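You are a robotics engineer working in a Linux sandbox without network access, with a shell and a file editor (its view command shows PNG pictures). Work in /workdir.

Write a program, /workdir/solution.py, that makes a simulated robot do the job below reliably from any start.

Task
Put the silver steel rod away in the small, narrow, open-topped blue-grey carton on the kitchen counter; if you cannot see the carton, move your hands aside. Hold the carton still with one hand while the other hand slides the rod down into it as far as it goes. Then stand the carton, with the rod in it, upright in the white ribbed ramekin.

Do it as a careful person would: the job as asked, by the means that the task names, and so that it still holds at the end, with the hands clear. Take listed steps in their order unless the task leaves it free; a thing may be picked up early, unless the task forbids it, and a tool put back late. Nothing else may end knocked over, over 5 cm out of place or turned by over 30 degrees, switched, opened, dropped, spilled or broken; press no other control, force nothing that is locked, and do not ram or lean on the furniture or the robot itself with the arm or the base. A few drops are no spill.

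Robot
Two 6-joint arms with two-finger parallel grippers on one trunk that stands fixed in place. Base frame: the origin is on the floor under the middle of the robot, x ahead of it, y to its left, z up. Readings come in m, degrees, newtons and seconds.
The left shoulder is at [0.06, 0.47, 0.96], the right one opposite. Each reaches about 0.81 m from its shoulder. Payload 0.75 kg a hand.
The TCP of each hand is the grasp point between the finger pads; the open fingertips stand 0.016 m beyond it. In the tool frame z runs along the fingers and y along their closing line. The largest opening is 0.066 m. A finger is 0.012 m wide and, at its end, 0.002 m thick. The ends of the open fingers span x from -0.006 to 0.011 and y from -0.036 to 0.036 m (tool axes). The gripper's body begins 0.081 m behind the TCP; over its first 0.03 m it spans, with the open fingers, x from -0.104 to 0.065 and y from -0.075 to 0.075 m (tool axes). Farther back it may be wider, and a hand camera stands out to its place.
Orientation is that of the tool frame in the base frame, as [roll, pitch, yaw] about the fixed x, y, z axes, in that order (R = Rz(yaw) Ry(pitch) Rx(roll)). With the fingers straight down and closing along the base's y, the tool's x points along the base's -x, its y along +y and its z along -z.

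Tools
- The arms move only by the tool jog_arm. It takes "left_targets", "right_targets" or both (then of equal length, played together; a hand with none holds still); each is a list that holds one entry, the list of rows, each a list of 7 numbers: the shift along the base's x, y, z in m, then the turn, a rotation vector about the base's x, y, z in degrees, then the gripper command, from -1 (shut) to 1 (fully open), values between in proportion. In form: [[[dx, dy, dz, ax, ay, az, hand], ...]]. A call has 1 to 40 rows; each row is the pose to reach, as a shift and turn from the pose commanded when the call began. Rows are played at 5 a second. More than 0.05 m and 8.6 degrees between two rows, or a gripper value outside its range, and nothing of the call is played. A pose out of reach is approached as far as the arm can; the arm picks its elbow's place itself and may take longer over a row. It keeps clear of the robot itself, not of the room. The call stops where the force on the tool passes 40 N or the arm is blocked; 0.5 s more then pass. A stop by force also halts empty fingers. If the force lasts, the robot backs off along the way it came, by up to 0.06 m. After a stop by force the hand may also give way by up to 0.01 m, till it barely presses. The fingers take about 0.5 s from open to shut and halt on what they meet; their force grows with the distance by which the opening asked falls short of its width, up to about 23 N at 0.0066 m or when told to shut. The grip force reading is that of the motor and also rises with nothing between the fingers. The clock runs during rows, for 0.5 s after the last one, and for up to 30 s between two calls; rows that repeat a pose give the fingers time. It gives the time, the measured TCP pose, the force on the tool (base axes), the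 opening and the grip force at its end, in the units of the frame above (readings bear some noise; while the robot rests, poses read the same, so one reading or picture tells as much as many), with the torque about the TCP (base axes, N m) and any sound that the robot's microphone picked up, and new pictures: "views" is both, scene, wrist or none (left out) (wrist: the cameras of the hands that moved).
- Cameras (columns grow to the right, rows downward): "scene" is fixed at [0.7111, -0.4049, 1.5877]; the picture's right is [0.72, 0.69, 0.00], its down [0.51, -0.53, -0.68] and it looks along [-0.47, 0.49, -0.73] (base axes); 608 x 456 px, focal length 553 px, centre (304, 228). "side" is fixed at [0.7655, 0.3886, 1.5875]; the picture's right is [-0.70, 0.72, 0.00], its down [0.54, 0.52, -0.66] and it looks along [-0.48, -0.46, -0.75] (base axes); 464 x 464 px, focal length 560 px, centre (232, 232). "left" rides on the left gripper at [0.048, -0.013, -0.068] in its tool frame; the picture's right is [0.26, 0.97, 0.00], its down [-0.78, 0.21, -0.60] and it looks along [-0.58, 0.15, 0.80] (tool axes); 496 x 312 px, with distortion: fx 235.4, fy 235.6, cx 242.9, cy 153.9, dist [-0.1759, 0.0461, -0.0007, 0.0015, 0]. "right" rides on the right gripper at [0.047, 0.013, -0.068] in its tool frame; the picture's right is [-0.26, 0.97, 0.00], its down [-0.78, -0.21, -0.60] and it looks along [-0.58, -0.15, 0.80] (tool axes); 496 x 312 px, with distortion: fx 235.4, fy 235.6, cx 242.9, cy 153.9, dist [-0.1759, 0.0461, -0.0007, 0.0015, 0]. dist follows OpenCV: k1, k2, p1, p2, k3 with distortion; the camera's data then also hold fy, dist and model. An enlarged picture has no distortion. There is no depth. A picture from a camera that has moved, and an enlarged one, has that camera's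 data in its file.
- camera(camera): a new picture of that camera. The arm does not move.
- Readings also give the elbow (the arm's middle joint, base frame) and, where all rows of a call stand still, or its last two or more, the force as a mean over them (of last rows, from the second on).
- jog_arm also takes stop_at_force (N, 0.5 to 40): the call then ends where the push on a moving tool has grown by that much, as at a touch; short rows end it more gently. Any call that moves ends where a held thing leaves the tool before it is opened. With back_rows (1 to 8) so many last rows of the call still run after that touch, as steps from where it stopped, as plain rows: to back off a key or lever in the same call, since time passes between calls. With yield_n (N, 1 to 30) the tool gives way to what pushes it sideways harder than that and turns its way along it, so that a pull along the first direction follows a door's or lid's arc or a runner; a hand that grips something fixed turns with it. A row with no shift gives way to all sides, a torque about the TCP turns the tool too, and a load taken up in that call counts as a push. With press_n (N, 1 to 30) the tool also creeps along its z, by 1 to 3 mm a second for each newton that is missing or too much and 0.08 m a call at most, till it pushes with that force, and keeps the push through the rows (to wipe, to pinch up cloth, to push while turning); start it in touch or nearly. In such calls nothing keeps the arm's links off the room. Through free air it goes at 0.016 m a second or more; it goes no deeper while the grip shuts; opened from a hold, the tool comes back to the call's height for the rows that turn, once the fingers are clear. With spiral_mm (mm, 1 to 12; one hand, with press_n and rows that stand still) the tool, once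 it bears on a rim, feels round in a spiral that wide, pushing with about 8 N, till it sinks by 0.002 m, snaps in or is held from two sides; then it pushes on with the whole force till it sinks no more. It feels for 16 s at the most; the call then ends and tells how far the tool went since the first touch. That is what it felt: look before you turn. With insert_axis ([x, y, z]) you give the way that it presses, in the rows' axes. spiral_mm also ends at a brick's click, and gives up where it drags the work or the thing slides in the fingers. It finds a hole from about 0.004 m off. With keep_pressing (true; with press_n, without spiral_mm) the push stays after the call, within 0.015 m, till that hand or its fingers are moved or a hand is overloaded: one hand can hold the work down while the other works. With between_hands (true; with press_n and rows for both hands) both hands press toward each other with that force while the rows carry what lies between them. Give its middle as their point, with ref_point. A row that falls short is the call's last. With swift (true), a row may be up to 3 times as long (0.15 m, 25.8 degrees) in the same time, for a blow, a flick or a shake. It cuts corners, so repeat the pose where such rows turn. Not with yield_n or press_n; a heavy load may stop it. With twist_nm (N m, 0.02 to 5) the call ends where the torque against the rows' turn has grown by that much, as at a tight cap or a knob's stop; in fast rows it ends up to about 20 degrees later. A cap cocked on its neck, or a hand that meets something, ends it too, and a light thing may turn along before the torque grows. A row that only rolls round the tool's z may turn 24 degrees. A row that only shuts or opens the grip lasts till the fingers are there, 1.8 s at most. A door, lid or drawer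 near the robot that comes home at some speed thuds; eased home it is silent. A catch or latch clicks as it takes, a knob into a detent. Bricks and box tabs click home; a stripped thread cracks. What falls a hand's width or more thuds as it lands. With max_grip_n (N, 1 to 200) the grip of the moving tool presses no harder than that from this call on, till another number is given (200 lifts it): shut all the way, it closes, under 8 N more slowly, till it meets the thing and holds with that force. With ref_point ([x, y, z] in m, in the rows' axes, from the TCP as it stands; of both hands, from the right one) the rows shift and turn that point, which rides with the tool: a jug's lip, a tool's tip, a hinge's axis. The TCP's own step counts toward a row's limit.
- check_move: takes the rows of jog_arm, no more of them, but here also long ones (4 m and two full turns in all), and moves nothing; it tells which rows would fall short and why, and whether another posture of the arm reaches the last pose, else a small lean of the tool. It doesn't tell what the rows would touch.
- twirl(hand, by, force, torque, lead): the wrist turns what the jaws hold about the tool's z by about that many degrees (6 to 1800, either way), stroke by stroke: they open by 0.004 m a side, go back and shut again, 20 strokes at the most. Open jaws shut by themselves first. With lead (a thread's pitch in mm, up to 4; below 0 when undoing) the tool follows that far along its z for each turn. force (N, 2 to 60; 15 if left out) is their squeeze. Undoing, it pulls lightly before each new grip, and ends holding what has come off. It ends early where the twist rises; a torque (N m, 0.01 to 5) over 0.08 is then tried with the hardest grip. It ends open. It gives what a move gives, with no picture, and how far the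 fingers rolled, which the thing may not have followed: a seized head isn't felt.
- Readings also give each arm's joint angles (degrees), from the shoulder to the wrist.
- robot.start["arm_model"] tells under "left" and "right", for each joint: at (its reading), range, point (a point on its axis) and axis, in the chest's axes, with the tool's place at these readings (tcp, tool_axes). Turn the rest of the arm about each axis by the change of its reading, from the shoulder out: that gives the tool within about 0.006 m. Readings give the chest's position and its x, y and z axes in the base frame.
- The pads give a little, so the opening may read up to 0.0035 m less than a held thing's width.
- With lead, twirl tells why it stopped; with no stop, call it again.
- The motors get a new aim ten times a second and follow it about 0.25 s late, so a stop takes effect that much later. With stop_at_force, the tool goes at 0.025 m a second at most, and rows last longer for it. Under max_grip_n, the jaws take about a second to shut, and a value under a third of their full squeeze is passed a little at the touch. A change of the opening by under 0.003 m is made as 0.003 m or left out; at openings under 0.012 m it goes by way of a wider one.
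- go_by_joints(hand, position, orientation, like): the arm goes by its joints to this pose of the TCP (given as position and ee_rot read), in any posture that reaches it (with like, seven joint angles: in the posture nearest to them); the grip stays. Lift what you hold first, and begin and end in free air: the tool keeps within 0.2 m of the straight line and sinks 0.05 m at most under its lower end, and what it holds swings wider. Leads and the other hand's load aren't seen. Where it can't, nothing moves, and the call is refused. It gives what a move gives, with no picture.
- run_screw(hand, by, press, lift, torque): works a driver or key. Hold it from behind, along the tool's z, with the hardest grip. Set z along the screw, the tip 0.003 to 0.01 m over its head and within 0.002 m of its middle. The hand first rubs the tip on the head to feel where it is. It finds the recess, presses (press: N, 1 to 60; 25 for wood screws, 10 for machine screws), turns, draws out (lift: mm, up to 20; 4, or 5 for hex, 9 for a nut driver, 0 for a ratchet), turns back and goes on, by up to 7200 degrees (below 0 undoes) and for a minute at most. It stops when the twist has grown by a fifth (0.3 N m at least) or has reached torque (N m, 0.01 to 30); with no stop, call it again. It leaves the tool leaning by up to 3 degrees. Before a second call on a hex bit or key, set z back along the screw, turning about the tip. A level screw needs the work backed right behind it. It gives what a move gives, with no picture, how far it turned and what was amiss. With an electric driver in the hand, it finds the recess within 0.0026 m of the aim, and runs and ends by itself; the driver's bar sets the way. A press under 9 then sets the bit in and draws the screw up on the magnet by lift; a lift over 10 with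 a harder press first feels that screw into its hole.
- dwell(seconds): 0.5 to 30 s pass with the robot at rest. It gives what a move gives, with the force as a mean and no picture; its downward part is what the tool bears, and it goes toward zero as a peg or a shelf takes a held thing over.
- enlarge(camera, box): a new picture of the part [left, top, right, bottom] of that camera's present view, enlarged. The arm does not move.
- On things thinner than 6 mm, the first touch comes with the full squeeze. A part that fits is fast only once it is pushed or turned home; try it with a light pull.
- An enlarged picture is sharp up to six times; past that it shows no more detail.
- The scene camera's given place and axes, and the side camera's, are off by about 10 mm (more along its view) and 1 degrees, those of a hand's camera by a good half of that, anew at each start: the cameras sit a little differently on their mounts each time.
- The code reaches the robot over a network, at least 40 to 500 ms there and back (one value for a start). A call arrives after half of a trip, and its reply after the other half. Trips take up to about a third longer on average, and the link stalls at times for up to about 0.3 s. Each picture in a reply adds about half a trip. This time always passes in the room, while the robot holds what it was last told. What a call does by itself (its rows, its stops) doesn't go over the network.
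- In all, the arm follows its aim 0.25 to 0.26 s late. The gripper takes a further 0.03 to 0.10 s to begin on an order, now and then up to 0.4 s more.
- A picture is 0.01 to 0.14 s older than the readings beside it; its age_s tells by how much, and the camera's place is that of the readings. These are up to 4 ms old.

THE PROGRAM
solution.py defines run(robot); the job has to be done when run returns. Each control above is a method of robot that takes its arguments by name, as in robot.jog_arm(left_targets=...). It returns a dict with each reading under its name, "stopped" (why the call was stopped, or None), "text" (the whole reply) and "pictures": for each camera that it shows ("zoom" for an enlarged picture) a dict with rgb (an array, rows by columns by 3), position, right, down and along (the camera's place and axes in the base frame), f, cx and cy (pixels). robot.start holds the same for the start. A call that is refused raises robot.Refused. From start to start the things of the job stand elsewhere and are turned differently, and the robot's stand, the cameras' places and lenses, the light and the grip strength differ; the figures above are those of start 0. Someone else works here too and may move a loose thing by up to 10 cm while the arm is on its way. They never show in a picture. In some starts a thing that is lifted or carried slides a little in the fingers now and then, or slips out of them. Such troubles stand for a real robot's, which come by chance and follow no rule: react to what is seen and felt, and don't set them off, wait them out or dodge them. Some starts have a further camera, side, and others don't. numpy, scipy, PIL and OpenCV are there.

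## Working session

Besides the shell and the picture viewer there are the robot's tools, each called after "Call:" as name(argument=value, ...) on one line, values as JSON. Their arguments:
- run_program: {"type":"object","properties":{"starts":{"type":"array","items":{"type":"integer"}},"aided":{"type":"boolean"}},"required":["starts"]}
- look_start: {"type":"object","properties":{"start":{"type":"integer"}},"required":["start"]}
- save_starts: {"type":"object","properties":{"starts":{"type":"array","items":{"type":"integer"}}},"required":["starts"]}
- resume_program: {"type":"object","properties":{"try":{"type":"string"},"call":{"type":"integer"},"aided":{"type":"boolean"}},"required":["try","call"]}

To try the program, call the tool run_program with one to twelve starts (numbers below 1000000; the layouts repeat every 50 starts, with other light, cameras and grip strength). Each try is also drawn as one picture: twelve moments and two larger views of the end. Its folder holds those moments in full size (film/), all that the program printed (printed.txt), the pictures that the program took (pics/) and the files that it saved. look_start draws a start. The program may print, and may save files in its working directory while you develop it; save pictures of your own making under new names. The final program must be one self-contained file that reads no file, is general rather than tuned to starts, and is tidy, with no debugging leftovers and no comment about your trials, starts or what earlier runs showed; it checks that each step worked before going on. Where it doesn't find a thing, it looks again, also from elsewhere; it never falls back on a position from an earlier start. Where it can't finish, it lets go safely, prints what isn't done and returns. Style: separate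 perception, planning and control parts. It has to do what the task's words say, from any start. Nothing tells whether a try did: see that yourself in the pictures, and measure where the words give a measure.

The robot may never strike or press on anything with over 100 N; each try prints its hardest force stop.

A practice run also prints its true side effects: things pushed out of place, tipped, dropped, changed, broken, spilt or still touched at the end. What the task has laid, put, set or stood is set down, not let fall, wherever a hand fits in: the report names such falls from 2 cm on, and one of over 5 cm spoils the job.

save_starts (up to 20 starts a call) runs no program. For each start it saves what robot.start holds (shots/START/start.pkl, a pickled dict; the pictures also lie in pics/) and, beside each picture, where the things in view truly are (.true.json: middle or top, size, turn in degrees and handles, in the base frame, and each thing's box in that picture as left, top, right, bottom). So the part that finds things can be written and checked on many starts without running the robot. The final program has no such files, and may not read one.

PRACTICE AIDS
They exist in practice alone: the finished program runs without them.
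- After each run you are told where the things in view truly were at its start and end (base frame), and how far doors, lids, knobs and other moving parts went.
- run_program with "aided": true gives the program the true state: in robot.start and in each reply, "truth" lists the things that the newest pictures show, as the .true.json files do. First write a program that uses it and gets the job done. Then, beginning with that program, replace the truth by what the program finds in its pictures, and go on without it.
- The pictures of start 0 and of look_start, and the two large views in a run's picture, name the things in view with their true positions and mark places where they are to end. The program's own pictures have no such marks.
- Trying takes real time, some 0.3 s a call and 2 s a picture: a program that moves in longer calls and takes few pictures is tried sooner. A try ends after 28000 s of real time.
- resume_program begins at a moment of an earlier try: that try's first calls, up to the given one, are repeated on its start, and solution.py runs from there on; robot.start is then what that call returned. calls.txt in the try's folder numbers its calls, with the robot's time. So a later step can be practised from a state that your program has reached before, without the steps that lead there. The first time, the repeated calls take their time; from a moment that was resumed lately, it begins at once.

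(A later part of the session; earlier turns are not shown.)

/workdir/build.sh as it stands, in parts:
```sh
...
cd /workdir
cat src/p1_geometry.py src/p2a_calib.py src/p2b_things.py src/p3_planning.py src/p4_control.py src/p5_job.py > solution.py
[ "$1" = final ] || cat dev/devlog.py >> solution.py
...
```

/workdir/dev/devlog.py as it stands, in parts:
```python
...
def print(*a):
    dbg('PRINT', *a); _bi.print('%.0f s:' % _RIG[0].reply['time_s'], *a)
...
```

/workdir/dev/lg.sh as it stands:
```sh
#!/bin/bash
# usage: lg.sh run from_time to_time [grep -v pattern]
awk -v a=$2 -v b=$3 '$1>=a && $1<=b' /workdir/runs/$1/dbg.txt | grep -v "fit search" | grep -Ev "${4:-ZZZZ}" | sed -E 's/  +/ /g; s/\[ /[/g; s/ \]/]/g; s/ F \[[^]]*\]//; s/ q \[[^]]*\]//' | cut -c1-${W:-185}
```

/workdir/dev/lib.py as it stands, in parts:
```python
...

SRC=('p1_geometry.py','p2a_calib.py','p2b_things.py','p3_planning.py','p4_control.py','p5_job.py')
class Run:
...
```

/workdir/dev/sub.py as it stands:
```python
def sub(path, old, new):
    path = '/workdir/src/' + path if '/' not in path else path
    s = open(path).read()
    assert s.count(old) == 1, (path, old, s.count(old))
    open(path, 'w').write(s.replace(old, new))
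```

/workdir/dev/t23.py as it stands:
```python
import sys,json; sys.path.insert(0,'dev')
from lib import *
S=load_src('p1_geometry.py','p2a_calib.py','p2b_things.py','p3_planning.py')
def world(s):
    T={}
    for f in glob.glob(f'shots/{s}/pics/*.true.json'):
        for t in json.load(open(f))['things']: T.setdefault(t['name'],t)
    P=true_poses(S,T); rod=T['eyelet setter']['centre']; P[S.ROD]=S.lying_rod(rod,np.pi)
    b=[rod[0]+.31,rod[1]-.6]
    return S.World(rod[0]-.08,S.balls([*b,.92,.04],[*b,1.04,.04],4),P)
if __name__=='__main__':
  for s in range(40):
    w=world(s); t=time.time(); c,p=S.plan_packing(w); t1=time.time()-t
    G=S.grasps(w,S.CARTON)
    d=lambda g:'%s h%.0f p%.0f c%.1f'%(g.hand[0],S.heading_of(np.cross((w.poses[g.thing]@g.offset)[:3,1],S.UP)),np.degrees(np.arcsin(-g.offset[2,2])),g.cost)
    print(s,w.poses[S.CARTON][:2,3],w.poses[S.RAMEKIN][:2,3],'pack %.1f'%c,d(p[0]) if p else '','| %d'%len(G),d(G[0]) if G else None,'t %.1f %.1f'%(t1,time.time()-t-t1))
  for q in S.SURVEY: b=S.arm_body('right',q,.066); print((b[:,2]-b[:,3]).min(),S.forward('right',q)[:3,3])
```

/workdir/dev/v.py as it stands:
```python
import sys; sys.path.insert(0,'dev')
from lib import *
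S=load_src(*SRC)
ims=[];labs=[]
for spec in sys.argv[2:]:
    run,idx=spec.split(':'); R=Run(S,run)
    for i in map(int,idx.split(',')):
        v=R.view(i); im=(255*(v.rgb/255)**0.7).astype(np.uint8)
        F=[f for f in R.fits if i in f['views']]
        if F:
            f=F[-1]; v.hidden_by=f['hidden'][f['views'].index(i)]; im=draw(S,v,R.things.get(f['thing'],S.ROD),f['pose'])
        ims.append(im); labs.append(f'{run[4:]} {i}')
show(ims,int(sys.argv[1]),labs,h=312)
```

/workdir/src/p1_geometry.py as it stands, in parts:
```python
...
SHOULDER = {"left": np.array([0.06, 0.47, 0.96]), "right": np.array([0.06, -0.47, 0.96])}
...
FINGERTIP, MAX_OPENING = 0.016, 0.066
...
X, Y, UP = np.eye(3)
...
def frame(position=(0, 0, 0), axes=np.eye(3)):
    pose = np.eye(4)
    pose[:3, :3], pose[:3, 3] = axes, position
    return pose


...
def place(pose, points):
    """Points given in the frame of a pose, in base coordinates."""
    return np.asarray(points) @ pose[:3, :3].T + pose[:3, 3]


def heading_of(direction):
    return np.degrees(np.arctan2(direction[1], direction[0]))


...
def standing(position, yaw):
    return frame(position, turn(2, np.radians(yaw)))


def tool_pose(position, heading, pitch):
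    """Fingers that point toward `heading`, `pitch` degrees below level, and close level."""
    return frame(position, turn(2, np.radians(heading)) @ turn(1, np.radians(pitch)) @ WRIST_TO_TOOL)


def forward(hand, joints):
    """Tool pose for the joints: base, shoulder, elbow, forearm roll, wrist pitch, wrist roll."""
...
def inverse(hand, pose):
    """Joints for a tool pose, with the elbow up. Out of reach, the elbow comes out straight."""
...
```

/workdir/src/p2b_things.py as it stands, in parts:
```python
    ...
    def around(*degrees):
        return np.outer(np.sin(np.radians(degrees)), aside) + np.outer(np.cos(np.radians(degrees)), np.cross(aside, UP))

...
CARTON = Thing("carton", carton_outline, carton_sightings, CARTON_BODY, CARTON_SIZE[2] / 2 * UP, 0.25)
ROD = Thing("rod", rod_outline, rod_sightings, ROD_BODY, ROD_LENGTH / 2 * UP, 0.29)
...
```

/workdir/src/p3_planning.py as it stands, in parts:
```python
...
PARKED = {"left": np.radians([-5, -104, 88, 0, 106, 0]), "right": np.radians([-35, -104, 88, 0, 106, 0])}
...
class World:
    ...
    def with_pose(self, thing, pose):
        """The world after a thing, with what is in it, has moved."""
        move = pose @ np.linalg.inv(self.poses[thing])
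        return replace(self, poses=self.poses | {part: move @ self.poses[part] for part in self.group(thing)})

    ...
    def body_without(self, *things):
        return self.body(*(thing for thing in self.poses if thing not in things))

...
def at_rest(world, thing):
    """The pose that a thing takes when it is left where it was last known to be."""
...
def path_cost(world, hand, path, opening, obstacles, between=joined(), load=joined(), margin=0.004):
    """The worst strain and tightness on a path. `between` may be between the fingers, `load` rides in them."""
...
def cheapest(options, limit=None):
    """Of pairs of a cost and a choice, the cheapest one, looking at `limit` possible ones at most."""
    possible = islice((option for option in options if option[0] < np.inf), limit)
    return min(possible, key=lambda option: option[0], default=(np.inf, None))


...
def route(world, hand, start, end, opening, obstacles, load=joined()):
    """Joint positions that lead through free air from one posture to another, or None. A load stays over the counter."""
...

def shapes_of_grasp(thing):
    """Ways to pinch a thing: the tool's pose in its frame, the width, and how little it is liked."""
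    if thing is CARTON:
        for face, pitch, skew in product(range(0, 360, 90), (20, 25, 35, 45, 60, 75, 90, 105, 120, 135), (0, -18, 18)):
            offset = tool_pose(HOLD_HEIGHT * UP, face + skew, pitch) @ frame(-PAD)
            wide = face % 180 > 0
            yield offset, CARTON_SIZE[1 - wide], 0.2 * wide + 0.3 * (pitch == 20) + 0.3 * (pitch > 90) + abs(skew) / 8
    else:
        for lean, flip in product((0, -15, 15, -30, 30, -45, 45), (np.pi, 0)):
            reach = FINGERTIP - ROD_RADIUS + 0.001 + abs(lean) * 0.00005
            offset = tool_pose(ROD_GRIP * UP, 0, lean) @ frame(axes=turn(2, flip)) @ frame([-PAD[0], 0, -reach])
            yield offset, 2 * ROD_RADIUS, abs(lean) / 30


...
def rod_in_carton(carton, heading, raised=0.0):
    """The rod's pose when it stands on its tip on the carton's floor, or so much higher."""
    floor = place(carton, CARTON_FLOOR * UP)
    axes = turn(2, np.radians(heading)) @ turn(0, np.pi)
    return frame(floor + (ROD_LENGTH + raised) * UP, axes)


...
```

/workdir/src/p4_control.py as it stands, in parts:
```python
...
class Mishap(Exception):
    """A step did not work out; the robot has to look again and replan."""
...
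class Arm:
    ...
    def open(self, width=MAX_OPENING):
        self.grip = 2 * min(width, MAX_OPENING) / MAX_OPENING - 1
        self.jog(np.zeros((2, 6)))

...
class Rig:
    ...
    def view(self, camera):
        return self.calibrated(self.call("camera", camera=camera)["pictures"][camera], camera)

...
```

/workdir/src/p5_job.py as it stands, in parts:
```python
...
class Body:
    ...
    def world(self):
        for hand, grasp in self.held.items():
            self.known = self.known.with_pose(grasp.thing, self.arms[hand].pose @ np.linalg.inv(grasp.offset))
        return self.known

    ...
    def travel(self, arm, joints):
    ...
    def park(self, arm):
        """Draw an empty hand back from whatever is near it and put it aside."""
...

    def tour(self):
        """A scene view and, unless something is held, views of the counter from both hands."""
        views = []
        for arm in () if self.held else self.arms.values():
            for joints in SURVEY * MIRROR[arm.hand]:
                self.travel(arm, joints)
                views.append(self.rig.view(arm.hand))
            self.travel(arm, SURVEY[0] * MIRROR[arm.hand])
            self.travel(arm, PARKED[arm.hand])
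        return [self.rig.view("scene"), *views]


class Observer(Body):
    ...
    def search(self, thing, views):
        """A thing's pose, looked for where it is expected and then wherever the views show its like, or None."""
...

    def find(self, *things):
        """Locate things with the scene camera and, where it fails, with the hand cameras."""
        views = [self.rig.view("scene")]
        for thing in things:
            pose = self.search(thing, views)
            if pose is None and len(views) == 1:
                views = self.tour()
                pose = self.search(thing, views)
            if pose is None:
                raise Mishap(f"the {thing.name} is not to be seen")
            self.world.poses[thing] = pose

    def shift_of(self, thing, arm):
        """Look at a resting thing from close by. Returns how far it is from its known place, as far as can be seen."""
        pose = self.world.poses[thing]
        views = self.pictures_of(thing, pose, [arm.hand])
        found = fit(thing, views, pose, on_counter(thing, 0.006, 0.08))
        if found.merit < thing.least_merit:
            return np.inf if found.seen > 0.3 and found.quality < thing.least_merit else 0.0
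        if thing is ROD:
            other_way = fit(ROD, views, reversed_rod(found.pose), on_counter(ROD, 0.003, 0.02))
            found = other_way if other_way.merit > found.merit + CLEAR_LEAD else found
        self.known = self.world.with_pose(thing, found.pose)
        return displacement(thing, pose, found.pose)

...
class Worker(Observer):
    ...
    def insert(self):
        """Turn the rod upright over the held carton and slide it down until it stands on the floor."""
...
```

Call:
run_program(starts=[24,33,34,35,36,37,38,39])

```text
start 24: the program ran to its end; ended at 292 s after 143 calls; force stops 0; side effects: none; picture: runs/018_start24/film.png
truly, at the start (base frame, m): eyelet setter middle [0.39, 0.2, 0.895], turned -90.0 degrees; open eyelet setter carton middle [0.516, 0.032, 0.925], turned -102.0 degrees; eyelet setters carton top [0.516, 0.032, 0.894], turned -102.0 degrees; ramekin middle [0.389, -0.232, 0.913], turned 56.0 degrees
truly, at the end (base frame, m): eyelet setter middle [0.389, -0.226, 0.962], turned -172.0 degrees; open eyelet setter carton middle [0.387, -0.233, 0.933], turned -94.0 degrees; eyelet setters carton top [0.387, -0.233, 0.902], turned -94.0 degrees; ramekin middle [0.389, -0.232, 0.913], turned 56.0 degrees; tea towel middle [0.568, -0.75, 0.893], its own corners [[0.454, -0.917, 0.891], [0.459, -0.915, 0.893], [0.458, -0.909, 0.894], [0.458, -0.904, 0.896]], 27% lying open
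291 s: The rod is in the carton, and the carton stands in the ramekin.

start 33: the program ran to its end; ended at 480 s after 216 calls; force stops 0; side effects: none; picture: runs/018_start33/film.png
truly, at the start (base frame, m): eyelet setter middle [0.44, 0.25, 0.895], turned -90.0 degrees; open eyelet setter carton middle [0.536, 0.22, 0.925], turned 169.0 degrees; eyelet setters carton top [0.536, 0.22, 0.894], turned 169.0 degrees; ramekin middle [0.487, -0.203, 0.913], turned -138.0 degrees
truly, at the end (base frame, m): eyelet setter middle [0.484, -0.21, 0.962], turned 172.0 degrees; open eyelet setter carton middle [0.488, -0.204, 0.933], turned 73.0 degrees; eyelet setters carton top [0.488, -0.204, 0.902], turned 73.0 degrees; ramekin middle [0.487, -0.203, 0.913], turned -138.0 degrees
251 s: Trouble: the rod is not where it was seen before.
477 s: The rod is in the carton, and the carton stands in the ramekin.

start 34: the program ran to its end; ended at 365 s after 185 calls; force stops 0; side effects: none; picture: runs/018_start34/film.png
truly, at the start (base frame, m): eyelet setter middle [0.39, 0.2, 0.895], turned -90.0 degrees; open eyelet setter carton middle [0.606, 0.061, 0.925], turned -24.0 degrees; eyelet setters carton top [0.606, 0.061, 0.894], turned -24.0 degrees; ramekin middle [0.522, -0.146, 0.913], turned 67.0 degrees
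truly, at the end (base frame, m): eyelet setter middle [0.529, -0.143, 0.962], turned 127.0 degrees; open eyelet setter carton middle [0.522, -0.146, 0.933], turned -133.0 degrees; eyelet setters carton top [0.522, -0.146, 0.902], turned -133.0 degrees; ramekin middle [0.522, -0.146, 0.913], turned 67.0 degrees
truly, parts that move: left beige cupboard door turns from 0 (shut) to 100 (open) degrees: 0 at the start, 0 to 0 on the way, 0 at the end
364 s: The rod is in the carton, and the carton stands in the ramekin.

start 35: the program ran to its end; ended at 920 s after 412 calls; force stops 0; side effects: none; picture: runs/018_start35/film.png
truly, at the start (base frame, m): eyelet setter middle [0.39, 0.15, 0.895], turned -90.0 degrees; open eyelet setter carton middle [0.582, 0.108, 0.925], turned -18.0 degrees; eyelet setters carton top [0.582, 0.108, 0.894], turned -18.0 degrees; ramekin middle [0.37, -0.273, 0.913], turned -48.0 degrees
truly, at the end (base frame, m): eyelet setter middle [0.372, -0.28, 0.96], turned 22.0 degrees; open eyelet setter carton middle [0.37, -0.275, 0.933], turned 122.0 degrees; eyelet setters carton top [0.37, -0.275, 0.902], turned 122.0 degrees; ramekin middle [0.37, -0.273, 0.913], turned -48.0 degrees
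314 s: Trouble: the right arm was stopped: stopped in row 8 (right hand): the held thing left the tool; the commanded pose is now the measured one.
467 s: Trouble: the right arm was stopped: stopped in row 9 (right hand): the held thing left the tool; the commanded pose is now the measured one.
673 s: Trouble: the rod is not to be seen.
790 s: Trouble: the rod is not to be seen.
906 s: Trouble: the rod is not to be seen.
906 s: The rod is in the carton, and the carton stands in the ramekin.

start 36: the program ran to its end; ended at 290 s after 140 calls; force stops 0; side effects: none; picture: runs/018_start36/film.png
truly, at the start (base frame, m): eyelet setter middle [0.44, 0.2, 0.895], turned -90.0 degrees; open eyelet setter carton middle [0.481, 0.053, 0.925], turned -94.0 degrees; eyelet setters carton top [0.481, 0.053, 0.894], turned -94.0 degrees; ramekin middle [0.513, -0.226, 0.913], turned 23.0 degrees
truly, at the end (base frame, m): eyelet setter middle [0.514, -0.234, 0.962], turned 159.0 degrees; open eyelet setter carton middle [0.514, -0.226, 0.933], turned -107.0 degrees; eyelet setters carton top [0.514, -0.226, 0.902], turned -107.0 degrees; ramekin middle [0.513, -0.226, 0.913], turned 23.0 degrees
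288 s: The rod is in the carton, and the carton stands in the ramekin.

start 37: the program ran to its end; ended at 400 s after 179 calls; force stops 0; side effects: none; picture: runs/018_start37/film.png
truly, at the start (base frame, m): eyelet setter middle [0.44, 0.25, 0.895], turned -90.0 degrees; open eyelet setter carton middle [0.582, 0.077, 0.925], turned 172.0 degrees; eyelet setters carton top [0.582, 0.077, 0.894], turned 172.0 degrees; ramekin middle [0.546, -0.156, 0.913], turned -1.0 degrees
truly, at the end (base frame, m): eyelet setter middle [0.542, -0.162, 0.962], turned 168.0 degrees; open eyelet setter carton middle [0.546, -0.156, 0.933], turned 75.0 degrees; eyelet setters carton top [0.546, -0.156, 0.902], turned 75.0 degrees; ramekin middle [0.546, -0.156, 0.913], turned -1.0 degrees
truly, parts that move: left beige cupboard door turns from 0 (shut) to 100 (open) degrees: 0 at the start, 0 to 0 on the way, 0 at the end
397 s: The rod is in the carton, and the carton stands in the ramekin.

start 38: the program ran to its end; ended at 315 s after 140 calls; force stops 0; side effects: none; picture: runs/018_start38/film.png
truly, at the start (base frame, m): eyelet setter middle [0.44, 0.2, 0.895], turned -90.0 degrees; open eyelet setter carton middle [0.463, 0.066, 0.925], turned 11.0 degrees; eyelet setters carton top [0.463, 0.066, 0.894], turned 11.0 degrees; ramekin middle [0.651, -0.194, 0.913], turned 152.0 degrees
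truly, at the end (base frame, m): eyelet setter middle [0.657, -0.196, 0.962], turned 144.0 degrees; open eyelet setter carton middle [0.651, -0.193, 0.933], turned -11.0 degrees; eyelet setters carton top [0.651, -0.193, 0.902], turned -11.0 degrees; ramekin middle [0.651, -0.194, 0.913], turned 152.0 degrees
312 s: The rod is in the carton, and the carton stands in the ramekin.

start 39: the program ran to its end; ended at 495 s after 268 calls; force stops 0; side effects: none; picture: runs/018_start39/film.png
truly, at the start (base frame, m): eyelet setter middle [0.39, 0.2, 0.895], turned -90.0 degrees; open eyelet setter carton middle [0.616, 0.056, 0.925], turned -53.0 degrees; eyelet setters carton top [0.616, 0.056, 0.894], turned -53.0 degrees; ramekin middle [0.527, -0.167, 0.913], turned -151.0 degrees
truly, at the end (base frame, m): eyelet setter middle [0.526, -0.173, 0.962], turned -160.0 degrees; open eyelet setter carton middle [0.529, -0.166, 0.933], turned -94.0 degrees; eyelet setters carton top [0.529, -0.166, 0.902], turned -94.0 degrees; ramekin middle [0.527, -0.167, 0.913], turned -151.0 degrees; tea towel middle [0.568, -0.75, 0.893], its own corners [[0.454, -0.917, 0.891], [0.459, -0.915, 0.893], [0.458, -0.909, 0.894], [0.458, -0.904, 0.896]], 27% lying open
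211 s: Trouble: the rod is not where it was seen before.
291 s: Trouble: the left arm was stopped: stopped in row 6 (left hand): the held thing left the tool; the commanded pose is now the measured one.
494 s: The rod is in the carton, and the carton stands in the ramekin.
```

```bash
cd /workdir; f() { W=200 dev/lg.sh $1 $2 $3 | grep -Ev " #[0-9]+ (left|right) at" | head -${4:-30}; echo; }; f 018_start35 300 920 120
```

```text
 308.0 fit rod_in_carton rod [63, 64] q 0.50 seen 0.94 m 0.38 mid [0.4866 0.08 0.9552] z [-0.018 0.007 -1.] yaw 79 d [1.1 -0.3 0.] [2.7 -1.8 -0.]
 308.0 > carry #146 right ramekin
 308.0 fit shift_of ramekin [65, 66] q 0.47 seen 1.00 m 0.37 mid [0.3667 -0.2728 0.913] z [0. 0. 1.] yaw 0 d [0.1 -0.1 0.] [0. 0. 0.]
 313.9 STOPPED time_s: 313.9 | left_position: [0.2691, 0.456, 1.1556] | left_ee_rot: [179.2, -0.8, 175.8] | left_ft_force: [-1.5, -0.2, -4.3] | left_ft_torque: [0.0, -0.15, 0.04] | left_gripper_width:
 313.9 SOUND heard: thud
 313.9 PRINT Trouble: the right arm was stopped: stopped in row 8 (right hand): the held thing left the tool; the commanded pose is now the measured one.
 313.9 > withdraw #149 
 313.9 > let_go #149 left
 313.9 > let_go #149 right
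 327.9 > find #154 ramekin carton rod
 327.9 fit examine ramekin [68] q 0.47 seen 1.00 m 0.36 mid [0.3666 -0.2728 0.913] z [0. 0. 1.] yaw 0 d [-0.1 0. 0.] [0. 0. 0.]
 327.9 fit examine carton [69] q 0.21 seen 1.00 m 0.16 mid [0.5076 0.0824 0.925] z [0. 0. 1.] yaw -118 d [23.3 5.4 0.] [0. 0. -17.]
 327.9 fit examine carton [70] q 0.60 seen 0.88 m 0.45 mid [0.5046 0.1059 0.906] z [0.544 0.839 0.] yaw 57 d [0.3 2. 0.] [-0. 0. 0.1]
 327.9 fit examine carton [71] q 0.13 seen 1.00 m 0.10 mid [0.7284 -0.4139 0.925] z [0. 0. 1.] yaw 137 d [-0.7 -0.1 0.] [0. 0. -4.2]
 327.9 fit examine carton [72] q 0.59 seen 0.88 m 0.44 mid [0.5046 0.1058 0.906] z [0.547 0.837 0.] yaw 57 d [0.3 1.9 0.] [0. 0. -0.2]
 327.9 fit rod_in_carton rod [73] q 0.61 seen 1.00 m 0.47 mid [0.5323 0.1511 0.8943] z [-0.395 -0.869 0.297] yaw 60 d [-1.2 -2.3 2.1] [-2.9 -3.2 -0.]
 327.9 rss 278 front 0.3 clutter [[0.69, -0.48], [0.69, -0.45], [0.72, -0.48], [0.72, -0.45]]
 327.9 > move #161 left carton p25 w22 c2.3 
 327.9 > take #161 left carton p25 w22 c2.3
 369.8 fit shift_of carton [74, 75] q 0.56 seen 1.89 m 0.48 mid [0.5044 0.1059 0.906] z [0.543 0.84 0.] yaw 57 d [-0.1 0. 0.] [-0. -0. 0.1]
 375.0 fit shift_of carton [76, 77] q 0.58 seen 1.78 m 0.49 mid [0.5045 0.1058 0.906] z [0.543 0.84 0.] yaw 57 d [0.1 -0.2 0.] [-0. 0. 0.]
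 383.6 > close #173 left 
 386.1 < close None 0.0216
 386.1 fit take carton [78, 79] q 0.36 seen 1.61 m 0.30 mid [0.502 0.1074 0.906] z [0.586 0.81 0.] yaw -36 d [-1.2 0.7 0.] [-0. 0. -3.]
 386.1 > carry #176 left 
 389.1 fit slip_in carton [80, 81] q 0.46 seen 1.58 m 0.39 mid [0.502 0.1063 0.9377] z [0.581 0.814 -0.007] yaw -37 d [1.2 -0.1 -1.3] [-1. 0. -1.1]
 411.0 fit slip_in carton [82, 83] q 0.57 seen 1.61 m 0.48 mid [0.4466 0.0429 0.9383] z [0.026 -0.011 1.] yaw -98 d [-0. -2.8 -0.1] [-0.5 0.4 -0.6]
 411.0 > feel_down #187 left 
 420.7 < feel_down 0.0008157666585625369 0.0212
 420.7 > let_go #192 left
 433.3 > withdraw #197 
 433.3 > let_go #197 left
 433.3 > let_go #197 right
 433.3 > find #197 ramekin carton rod
 433.3 fit examine ramekin [85] q 0.47 seen 1.00 m 0.36 mid [0.3666 -0.2728 0.913] z [0. 0. 1.] yaw 0 d [-0. 0.1 0.] [0. 0. 0.]
 433.3 fit examine carton [86] q 0.69 seen 0.93 m 0.52 mid [0.4498 0.0419 0.925] z [0. 0. 1.] yaw -99 d [-0.2 2.3 0.] [0. 0. 1.]
 433.3 fit rod_in_carton rod [87] q 0.41 seen 1.00 m 0.32 mid [0.4539 0.0355 0.9512] z [-0.013 0.255 -0.967] yaw 81 d [0.4 3.5 -1.2] [0.3 1.7 0.]
 433.3 rss 278 front 0.3 clutter [[0.69, -0.48], [0.69, -0.45], [0.72, -0.48], [0.72, -0.45]]
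 433.3 > deliver #201 right carton p35 w22 c0.0
 433.3 > take #201 right carton p35 w22 c0.0
 449.6 fit shift_of carton [88, 89] q 0.57 seen 0.60 m 0.38 mid [0.4504 0.0429 0.925] z [0. 0. 1.] yaw -101 d [0.6 0.9 0.] [0. 0. -1.7]
 454.6 fit shift_of carton [90, 91] q 0.65 seen 0.75 m 0.46 mid [0.4506 0.0442 0.925] z [0. 0. 1.] yaw -100 d [0.3 1.4 0.] [0. 0. 1.1]
 459.9 > close #211 right 
 462.4 < close None 0.0208
 462.4 fit take carton [92, 93] q 0.62 seen 0.74 m 0.44 mid [0.4516 0.0443 0.925] z [0.001 -0. 1.] yaw -100 d [0.3 0.2 0.] [-0. -0. -0.2]
 462.4 > carry #214 right ramekin
 462.4 fit shift_of ramekin [94, 95] q 0.47 seen 1.00 m 0.36 mid [0.3667 -0.2729 0.913] z [0. 0. 1.] yaw 0 d [0.1 -0.1 0.] [0. 0. 0.]
 467.3 STOPPED time_s: 467.3 | left_position: [0.2702, 0.4539, 1.153] | left_ee_rot: [178.3, -0.9, 175.9] | left_ft_force: [-4.3, 0.5, -4.0] | left_ft_torque: [-0.06, -0.29, -0.05] | left_gripper_widt
 467.3 SOUND heard: thud
 467.3 PRINT Trouble: the right arm was stopped: stopped in row 9 (right hand): the held thing left the tool; the commanded pose is now the measured one.
 467.3 > withdraw #217 
 467.3 > let_go #217 left
 467.3 > let_go #217 right
 481.3 > find #222 ramekin carton rod
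 481.3 fit examine ramekin [97] q 0.47 seen 1.00 m 0.36 mid [0.3666 -0.2728 0.913] z [0. 0. 1.] yaw 0 d [-0.1 0.1 0.] [0. 0. 0.]
 481.3 fit examine carton [98] q 0.37 seen 0.90 m 0.28 mid [0.4574 0.0486 0.925] z [0. 0. 1.] yaw -91 d [4.8 2.3 0.] [0. 0. 8.6]
 481.3 fit examine carton [99] q 0.59 seen 0.90 m 0.44 mid [0.4597 0.0682 0.906] z [-0.067 -0.998 0.] yaw -94 d [-0.7 2.2 0.] [-0. 0. 0.4]
 481.3 fit examine carton [100] q 0.17 seen 1.00 m 0.13 mid [0.7699 -0.3885 0.906] z [-0.992 -0.13 0.] yaw -173 d [0.9 2.1 0.] [0. -0. 2.5]
 481.3 fit examine carton [101] q 0.16 seen 0.49 m 0.10 mid [0.3746 -0.2637 0.906] z [-0.199 0.98 0.] yaw 101 d [4.2 -3. 0.] [-0. -0. 2.2]
 481.3 fit rod_in_carton rod [102] q 0.54 seen 1.00 m 0.42 mid [0.4569 0.0249 0.912] z [0.109 0.994 0.022] yaw -92 d [0.9 2.6 1.6] [-1.9 0.2 0.]
 481.3 rss 282 front 0.3 clutter [[0.69, -0.48], [0.69, -0.45], [0.72, -0.48], [0.72, -0.45]]
 481.3 > deliver #229 right carton p45 w22 c0.3
 481.3 > take #229 right carton p45 w22 c0.3
 504.8 fit shift_of carton [103, 104] q 0.68 seen 0.93 m 0.51 mid [0.4605 0.0677 0.906] z [-0.062 -0.998 0.] yaw -94 d [0.8 -0.5 0.] [-0. 0. 0.3]
 509.8 fit shift_of carton [105, 106] q 0.70 seen 0.78 m 0.51 mid [0.4605 0.068 0.906] z [-0.062 -0.998 0.] yaw -94 d [-0. 0.3 0.] [0. -0. -0.]
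 514.8 > close #239 right 
 517.1 < close None 0.0208
 517.1 fit take carton [107, 108] q 0.55 seen 0.65 m 0.37 mid [0.4613 0.0684 0.906] z [-0.063 -0.998 -0.] yaw -4 d [1.1 0.4 0.] [0. 0. 0.1]
 517.1 > carry #242 right ramekin
 517.1 fit shift_of ramekin [109, 110] q 0.47 seen 1.00 m 0.36 mid [0.3667 -0.2729 0.913] z [0. 0. 1.] yaw 0 d [0.1 -0.1 0.] [0. 0. 0.]
 522.4 fit slip_in carton [111, 112] q 0.62 seen 0.73 m 0.44 mid [0.4637 0.0707 0.9728] z [-0.069 -0.998 0.001] yaw -177 d [-0.9 -0.7 2.] [-0.1 0.7 0.6]
 522.4 fit shift_of ramekin [113, 114] q 0.47 seen 1.00 m 0.36 mid [0.3667 -0.2728 0.913] z [0. 0. 1.] yaw 0 d [-0. 0.1 0.] [0. 0. 0.]
 534.6 fit slip_in carton [115, 116] q 0.48 seen 1.53 m 0.40 mid [0.3659 -0.2714 1.0107] z [-0.005 -0.022 1.] yaw -61 d [2.4 -0.1 -1.8] [0.8 -0.1 0.7]
 534.6 fit shift_of ramekin [117, 118] q 0.44 seen 0.94 m 0.33 mid [0.3666 -0.273 0.913] z [0. 0. 1.] yaw 0 d [-0.1 -0.2 0.] [0. 0. 0.]
 534.6 > feel_down #256 right 
 554.9 < feel_down -0.0007031813863144186 0.0208
 554.9 > let_go #265 right
 568.5 > withdraw #270 
 568.5 > let_go #270 left
 568.5 > let_go #270 right
 568.5 > find #270 ramekin carton rod
 568.5 fit examine ramekin [120] q 0.44 seen 0.93 m 0.34 mid [0.3668 -0.2729 0.913] z [0. 0. 1.] yaw 0 d [0.2 0.1 0.] [0. 0. 0.]
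 568.5 fit examine carton [121] q 0.60 seen 0.85 m 0.44 mid [0.3671 -0.2737 0.933] z [0. 0. 1.] yaw -59 d [-0.7 -0.3 0.] [0. 0. 0.3]
 568.5 fit rod_in_carton rod [122] q 0.20 seen 1.00 m 0.16 mid [0.3684 -0.2795 0.9599] z [-0.052 0.21 -0.976] yaw 121 d [0.4 -0.3 -0.6] [0.2 -0.8 -0.]
 568.5 fit examine rod [123] q 0.15 seen 0.39 m 0.08 mid [0.3775 -0.2625 0.8955] z [0.46 0.888 0.] yaw 63 d [13.1 5.4 0.] [0. -0. 12.8]
 568.5 fit examine rod [124] q 0.18 seen 1.00 m 0.14 mid [0.7606 -0.3945 0.8955] z [-0.338 -0.941 0.] yaw -110 d [1.1 6.7 0.] [0. -0. 2.9]
 568.5 fit examine rod [125] q 0.22 seen 0.58 m 0.14 mid [0.6875 -0.4388 0.8955] z [0.427 0.904 -0.] yaw -115 d [-1.4 -14.9 0.] [-0. -0. -3.3]
 568.5 fit examine rod [126] q 0.17 seen 1.00 m 0.13 mid [0.7032 -0.3884 0.8955] z [-0.089 -0.996 0.] yaw -95 d [-2. -0.4 0.] [0. 0. 2.9]
 568.5 fit examine rod [127] q 0.10 seen 1.00 m 0.08 mid [0.423 0.5072 0.8955] z [0.022 -1. 0.] yaw -89 d [-0.9 1. 0.] [0. -0. 2.8]
 568.5 > tour #279 
 672.9 fit rod_in_carton rod [134, 129, 141] q 0.25 seen 1.18 m 0.20 mid [0.368 -0.2822 0.9607] z [-0.038 0.246 -0.969] yaw 121 d [2.6 -2. 0.3] [1.9 0.6 -0.]
 672.9 fit examine rod [134, 130, 129, 142] q 0.06 seen 1.68 m 0.05 mid [0.3729 -0.2703 0.8955] z [0.837 0.548 0.] yaw 33 d [8.5 -2.3 0.] [0. -0. -16.6]
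 672.9 fit examine rod [134, 138, 137, 143] q 0.15 seen 3.14 m 0.14 mid [0.6765 -0.4477 0.8955] z [0.151 -0.989 -0.] yaw 99 d [-7. 7.3 0.] [0. 0. 30.7]
 672.9 fit examine rod [132, 138, 136, 144] q 0.18 seen 3.22 m 0.17 mid [0.3616 0.0106 0.8955] z [0.985 -0.172 0.] yaw -10 d [-11.8 2.3 0.] [-0. -0. -0.2]
 672.9 fit examine rod [128, 136, 135, 145] q 0.08 seen 4.00 m 0.08 mid [0.3903 0.2543 0.8955] z [-0.505 0.863 0.] yaw 120 d [-3.1 0.4 0.] [0. 0. 5.7]
 672.9 fit examine rod [136, 138, 134, 146] q 0.12 seen 3.42 m 0.11 mid [0.3447 -0.066 0.8955] z [-0.139 0.99 -0.] yaw -82 d [0.4 0.1 0.] [-0. 0. -3.4]
 672.9 PRINT Trouble: the rod is not to be seen.
 672.9 > withdraw #316 
 672.9 > let_go #316 left
 672.9 > let_go #316 right
 672.9 > find #316 ramekin carton rod
 672.9 fit examine ramekin [148] q 0.44 seen 0.93 m 0.34 mid [0.3667 -0.2728 0.913] z [0. 0. 1.] yaw 0 d [-0.1 0.1 0.] [0. 0. 0.]
 672.9 fit examine carton [149] q 0.59 seen 0.85 m 0.44 mid [0.3672 -0.2737 0.933] z [0. 0. 1.] yaw -60 d [0. -0. 0.] [0. 0. -0.5]
 672.9 fit rod_in_carton rod [150] q 0.25 seen 1.00 m 0.19 mid [0.368 -0.2811 0.9595] z [-0.043 0.246 -0.968] yaw 120 d [1.5 -1.4 -0.9] [1.6 0.8 0.]
 672.9 fit examine rod [151] q 0.19 seen 0.48 m 0.12 mid [0.3825 -0.2644 0.8955] z [0.378 0.926 0.] yaw 68 d [18.1 3.6 0.] [0. 0. 18.]
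 672.9 fit examine rod [152] q 0.21 seen 0.66 m 0.14 mid [0.7491 -0.426 0.8955] z [0.381 0.925 0.] yaw 68 d [-2.8 -12.1 0.] [-0. 0. -3.]
 672.9 fit examine rod [153] q 0.21 seen 0.60 m 0.14 mid [0.6884 -0.436 0.8955] z [0.44 0.898 -0.] yaw -116 d [-0.3 -16.8 0.] [0. -0. 3.]
 672.9 fit examine rod [154] q 0.17 seen 1.00 m 0.13 mid [0.7051 -0.3874 0.8955] z [-0.131 -0.991 0.] yaw -98 d [-0.7 0.6 0.] [0. 0. 0.9]
 672.9 fit examine rod [155] q 0.10 seen 1.00 m 0.07 mid [0.4245 0.4969 0.8955] z [-0.034 0.999 -0.] yaw -88 d [0.5 -9.3 0.] [0. 0. 3.5]
 672.9 > tour #325 
 789.7 fit rod_in_carton rod [162, 157, 169] q 0.26 seen 1.19 m 0.21 mid [0.368 -0.2816 0.9604] z [-0.042 0.249 -0.968] yaw 120 d [2. -1.7 0.] [1.8 0.9 -0.]
 789.7 fit examine rod [162, 158, 157, 170] q 0.04 seen 1.70 m 0.03 mid [0.373 -0.2706 0.8955] z [0.833 0.553 0.] yaw 34 d [8.6 -2.6 0.] [-0. 0. -16.3]
 789.7 fit examine rod [162, 166, 165, 171] q 0.17 seen 3.04 m 0.15 mid [0.6766 -0.4501 0.8955] z [0.024 1. 0.] yaw 89 d [-7. 4.3 0.] [-0. 0. 20.8]
 789.7 fit examine rod [164, 166, 162, 172] q 0.13 seen 3.36 m 0.12 mid [0.3445 -0.0659 0.8955] z [-0.14 0.99 -0.] yaw -82 d [0.2 -0.2 0.] [-0. 0. -3.5]
 789.7 fit examine rod [162, 165, 159, 173] q 0.14 seen 3.60 m 0.13 mid [0.747 -0.4588 0.8955] z [-0.852 0.524 0.] yaw 148 d [11.1 -9. 0.] [0. 0. -4.1]
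 789.7 fit examine rod [160, 166, 158, 174] q 0.16 seen 3.21 m 0.15 mid [0.3612 0.0087 0.8955] z [-0.987 0.158 -0.] yaw -9 d [-12.5 1.6 0.] [-0. 0. 1.1]
 789.7 PRINT Trouble: the rod is not to be seen.
 789.7 > withdraw #362 
 789.7 > let_go #362 left
 789.7 > let_go #362 right
```

View /workdir/runs/018_start35/film.png

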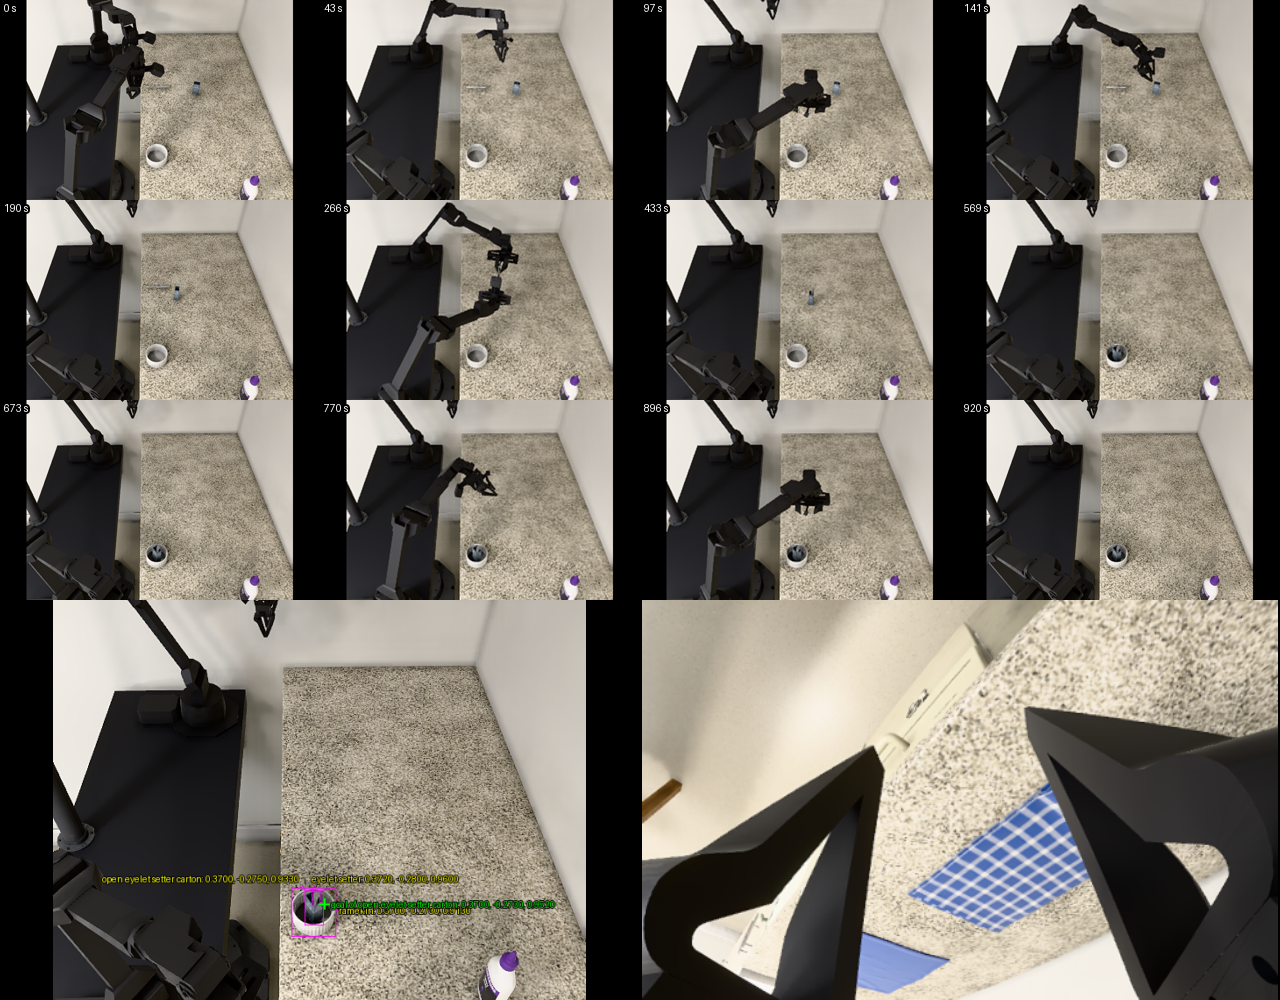

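```bash
cd /workdir && python dev/v.py 3 018_start35:122,141,134,129,87,150
```

```text
(no output)
```

View /workdir/view/a.png

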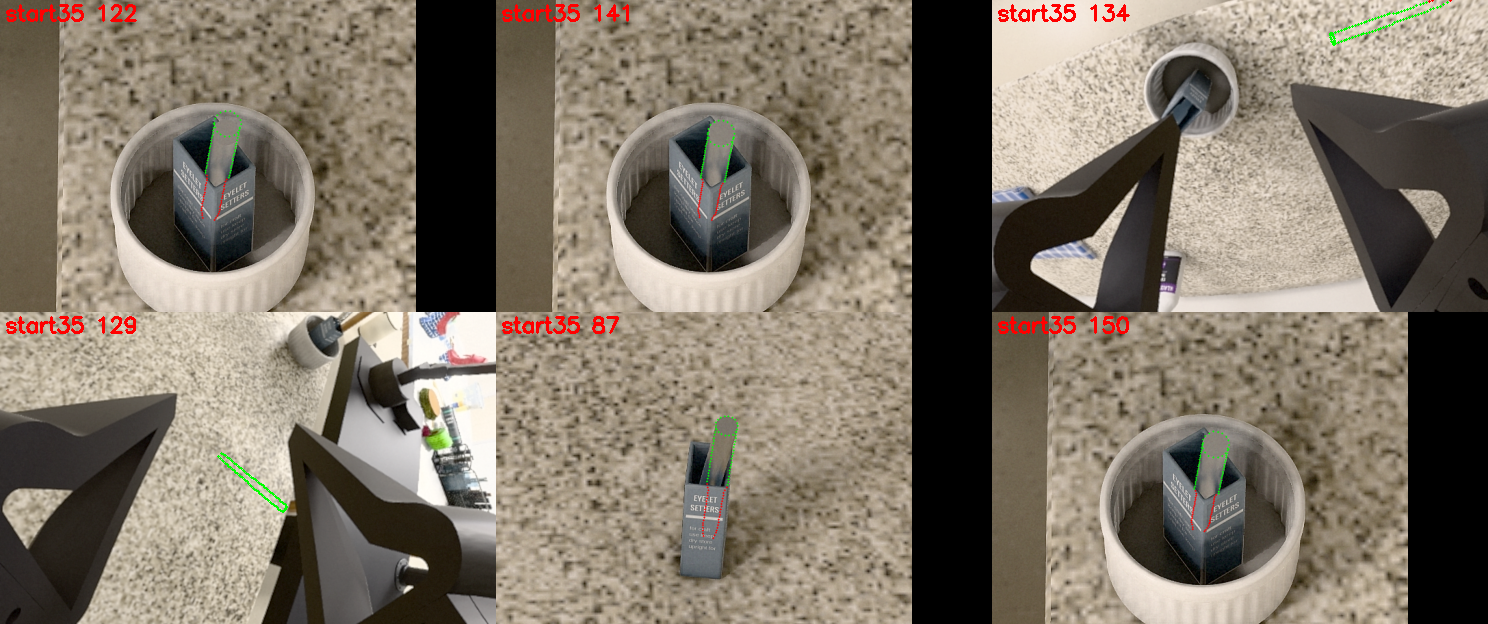

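```bash
cd /workdir && python - <<'EOF'
import sys; sys.path.insert(0,'dev')
from sub import sub
sub('p3_planning.py','''def shapes_of_grasp(thing):''','''def plan_glance(world, hand, point):
    """A posture from which a hand's camera sees a point from close by, or None."""
    def option(aside, pitch, distance):
        pose = tool_pose(point, heading_of(point - SHOULDER[hand]) + aside, pitch) @ frame(-distance * UP)
        joints = inverse(hand, pose)
        cost = path_cost(world, hand, [joints], MAX_OPENING, world.body_without(), margin=0.03)
        return cost + abs(aside) / 100 + abs(pitch - 45) / 50 + 10 * distance, joints

    return cheapest(option(*way) for way in product((0, -30, 30), (30, 45, 60, 75), (0.12, 0.18, 0.26)))[1]


def shapes_of_grasp(thing):''')
p='p5_job.py'
sub(p,'''    def tour(self):''','''    def glance(self, point):
        """Close views of a point from the hands that are free."""
        views = []
        for hand, arm in self.arms.items():
            if hand not in self.held and (joints := plan_glance(self.world, hand, point)) is not None:
                arm.open()
                self.travel(arm, joints)
                views.append(self.rig.view(hand))
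                self.park(arm)
        return views

    def tour(self):''')
s=open('src/p5_job.py').read()
a=s.index('    def find(self'); b=s.index('    def shift_of(self')
s=s[:a]+'''    def looks_for(self, thing):
        """Ever more thorough ways to look: none, at the place where a thing is expected, and all around."""
        yield []
        sign = CARTON if thing is ROD and self.rod_offered else thing
        if sign in self.world.poses:
            yield self.glance(place(at_rest(self.world, sign), 2 * sign.middle))
        yield self.tour()

    def find(self, *things):
        """Locate things with the scene camera and, where it fails, with the hand cameras."""
        views = [self.rig.view("scene")]
        for thing in things:
            for more in self.looks_for(thing):
                views = views[:1] + more + views[1:][:12]
                if (pose := self.search(thing, views)) is not None:
                    break
            else:
                raise Mishap(f"the {thing.name} is not to be seen")
            self.world.poses[thing] = pose

'''+s[b:]
open('src/p5_job.py','w').write(s)
EOF
cat > dev/t44.py <<'EOF'
import sys; sys.path.insert(0,'dev')
from t23 import *
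for s in range(0,40,3):
    w=world(s); w=w.with_pose(S.CARTON,S.standing(w.poses[S.RAMEKIN][:3,3]+[0,0,.008],0)); w.poses[S.ROD]=S.rod_in_carton(w.poses[S.CARTON],0)
    P=S.place(w.poses[S.CARTON],2*S.CARTON.middle); out=[]
    for h in S.HANDS:
        q=S.plan_glance(w,h,P)
        if q is None: out.append('none'); continue
        T=S.forward(h,q); r=S.route(w,h,S.PARKED[h],q,.066,w.body_without())
        out.append('%s d%.2f p%.0f %s legs %s'%(h,np.linalg.norm(T[:3,3]-P),np.degrees(np.arcsin(-T[2,2])),np.degrees(q).round(),r and len(r)))
    print(s,P.round(2),out)
EOF
python dev/t44.py
```

```text
0 [ 0.42 -0.15  0.97] ['left d0.12 p45 [-60. -50.  50.  -0.  45.   0.] legs 1', 'right d0.12 p45 [ 41. -97. 111.   0.  32.  -0.] legs 1']
3 [ 0.52 -0.18  0.97] ['left d0.12 p30 [-55. -42.  50.   0.  23.  -0.] legs 1', 'right d0.12 p45 [ 32. -85.  98.  -0.  31.   0.] legs 1']
6 [ 0.5  -0.17  0.97] ['left d0.12 p30 [-56. -48.  60.   0.  18.  -0.] legs 1', 'right d0.12 p45 [ 35. -88. 102.  -0.  31.   0.] legs 1']
9 [ 0.54 -0.06  0.97] ['left d0.12 p45 [-48. -53.  55.  -0.  43.   0.] legs 1', 'right d0.12 p45 [ 41. -69.  79.   0.  35.  -0.] legs 1']
12 [ 0.56 -0.27  0.97] ['left d0.26 p30 [-56. -49.  48.  -0.  31.   0.] legs 1', 'right d0.12 p45 [ 21. -85.  99.   0.  31.  -0.] legs 1']
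15 [ 0.48 -0.25  0.97] ['left d0.18 p30 [-60. -48.  53.   0.  24.  -0.] legs 1', 'right d0.12 p45 [ 28. -99. 112.   0.  32.  -0.] legs 1']
18 [ 0.33 -0.01  0.97] ['left d0.12 p45 [-61. -84.  98.   0.  32.   0.] legs 1', 'right d0.12 p45 [ 60. -87. 101.  -0.  31.   0.] legs 1']
21 [ 0.53 -0.26  0.97] ['left d0.18 p30 [-57. -39.  37.   0.  31.  -0.] legs 1', 'right d0.12 p45 [ 24. -91. 105.  -0.  31.   0.] legs 1']
24 [ 0.39 -0.23  0.97] ['left d0.12 p30 [-65. -48.  60.  -0.  19.  -0.] legs 1', 'right d0.12 p45 [  36. -112.  122.    0.   36.   -0.] legs 1']
27 [ 0.55 -0.23  0.97] ['left d0.18 p30 [-55. -42.  43.  -0.  29.   0.] legs 1', 'right d0.12 p45 [ 26. -85.  99.   0.  31.  -0.] legs 1']
30 [ 0.48 -0.14  0.97] ['left d0.12 p45 [-56. -45.  42.  -0.  48.  -0.] legs 1', 'right d0.12 p45 [ 38. -87. 101.   0.  31.  -0.] legs 1']
33 [ 0.49 -0.2   0.97] ['left d0.12 p30 [-58. -43.  51.  -0.  22.   0.] legs 1', 'right d0.12 p45 [ 32. -93. 106.   0.  31.  -0.] legs 1']
36 [ 0.51 -0.23  0.97] ['left d0.18 p30 [-57. -48.  54.   0.  24.  -0.] legs 1', 'right d0.12 p45 [ 28. -91. 104.  -0.  31.   0.] legs 1']
39 [ 0.53 -0.17  0.97] ['left d0.12 p30 [-54. -45.  54.  -0.  21.  -0.] legs 1', 'right d0.12 p45 [ 33. -83.  96.   0.  32.   0.] legs 1']
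```

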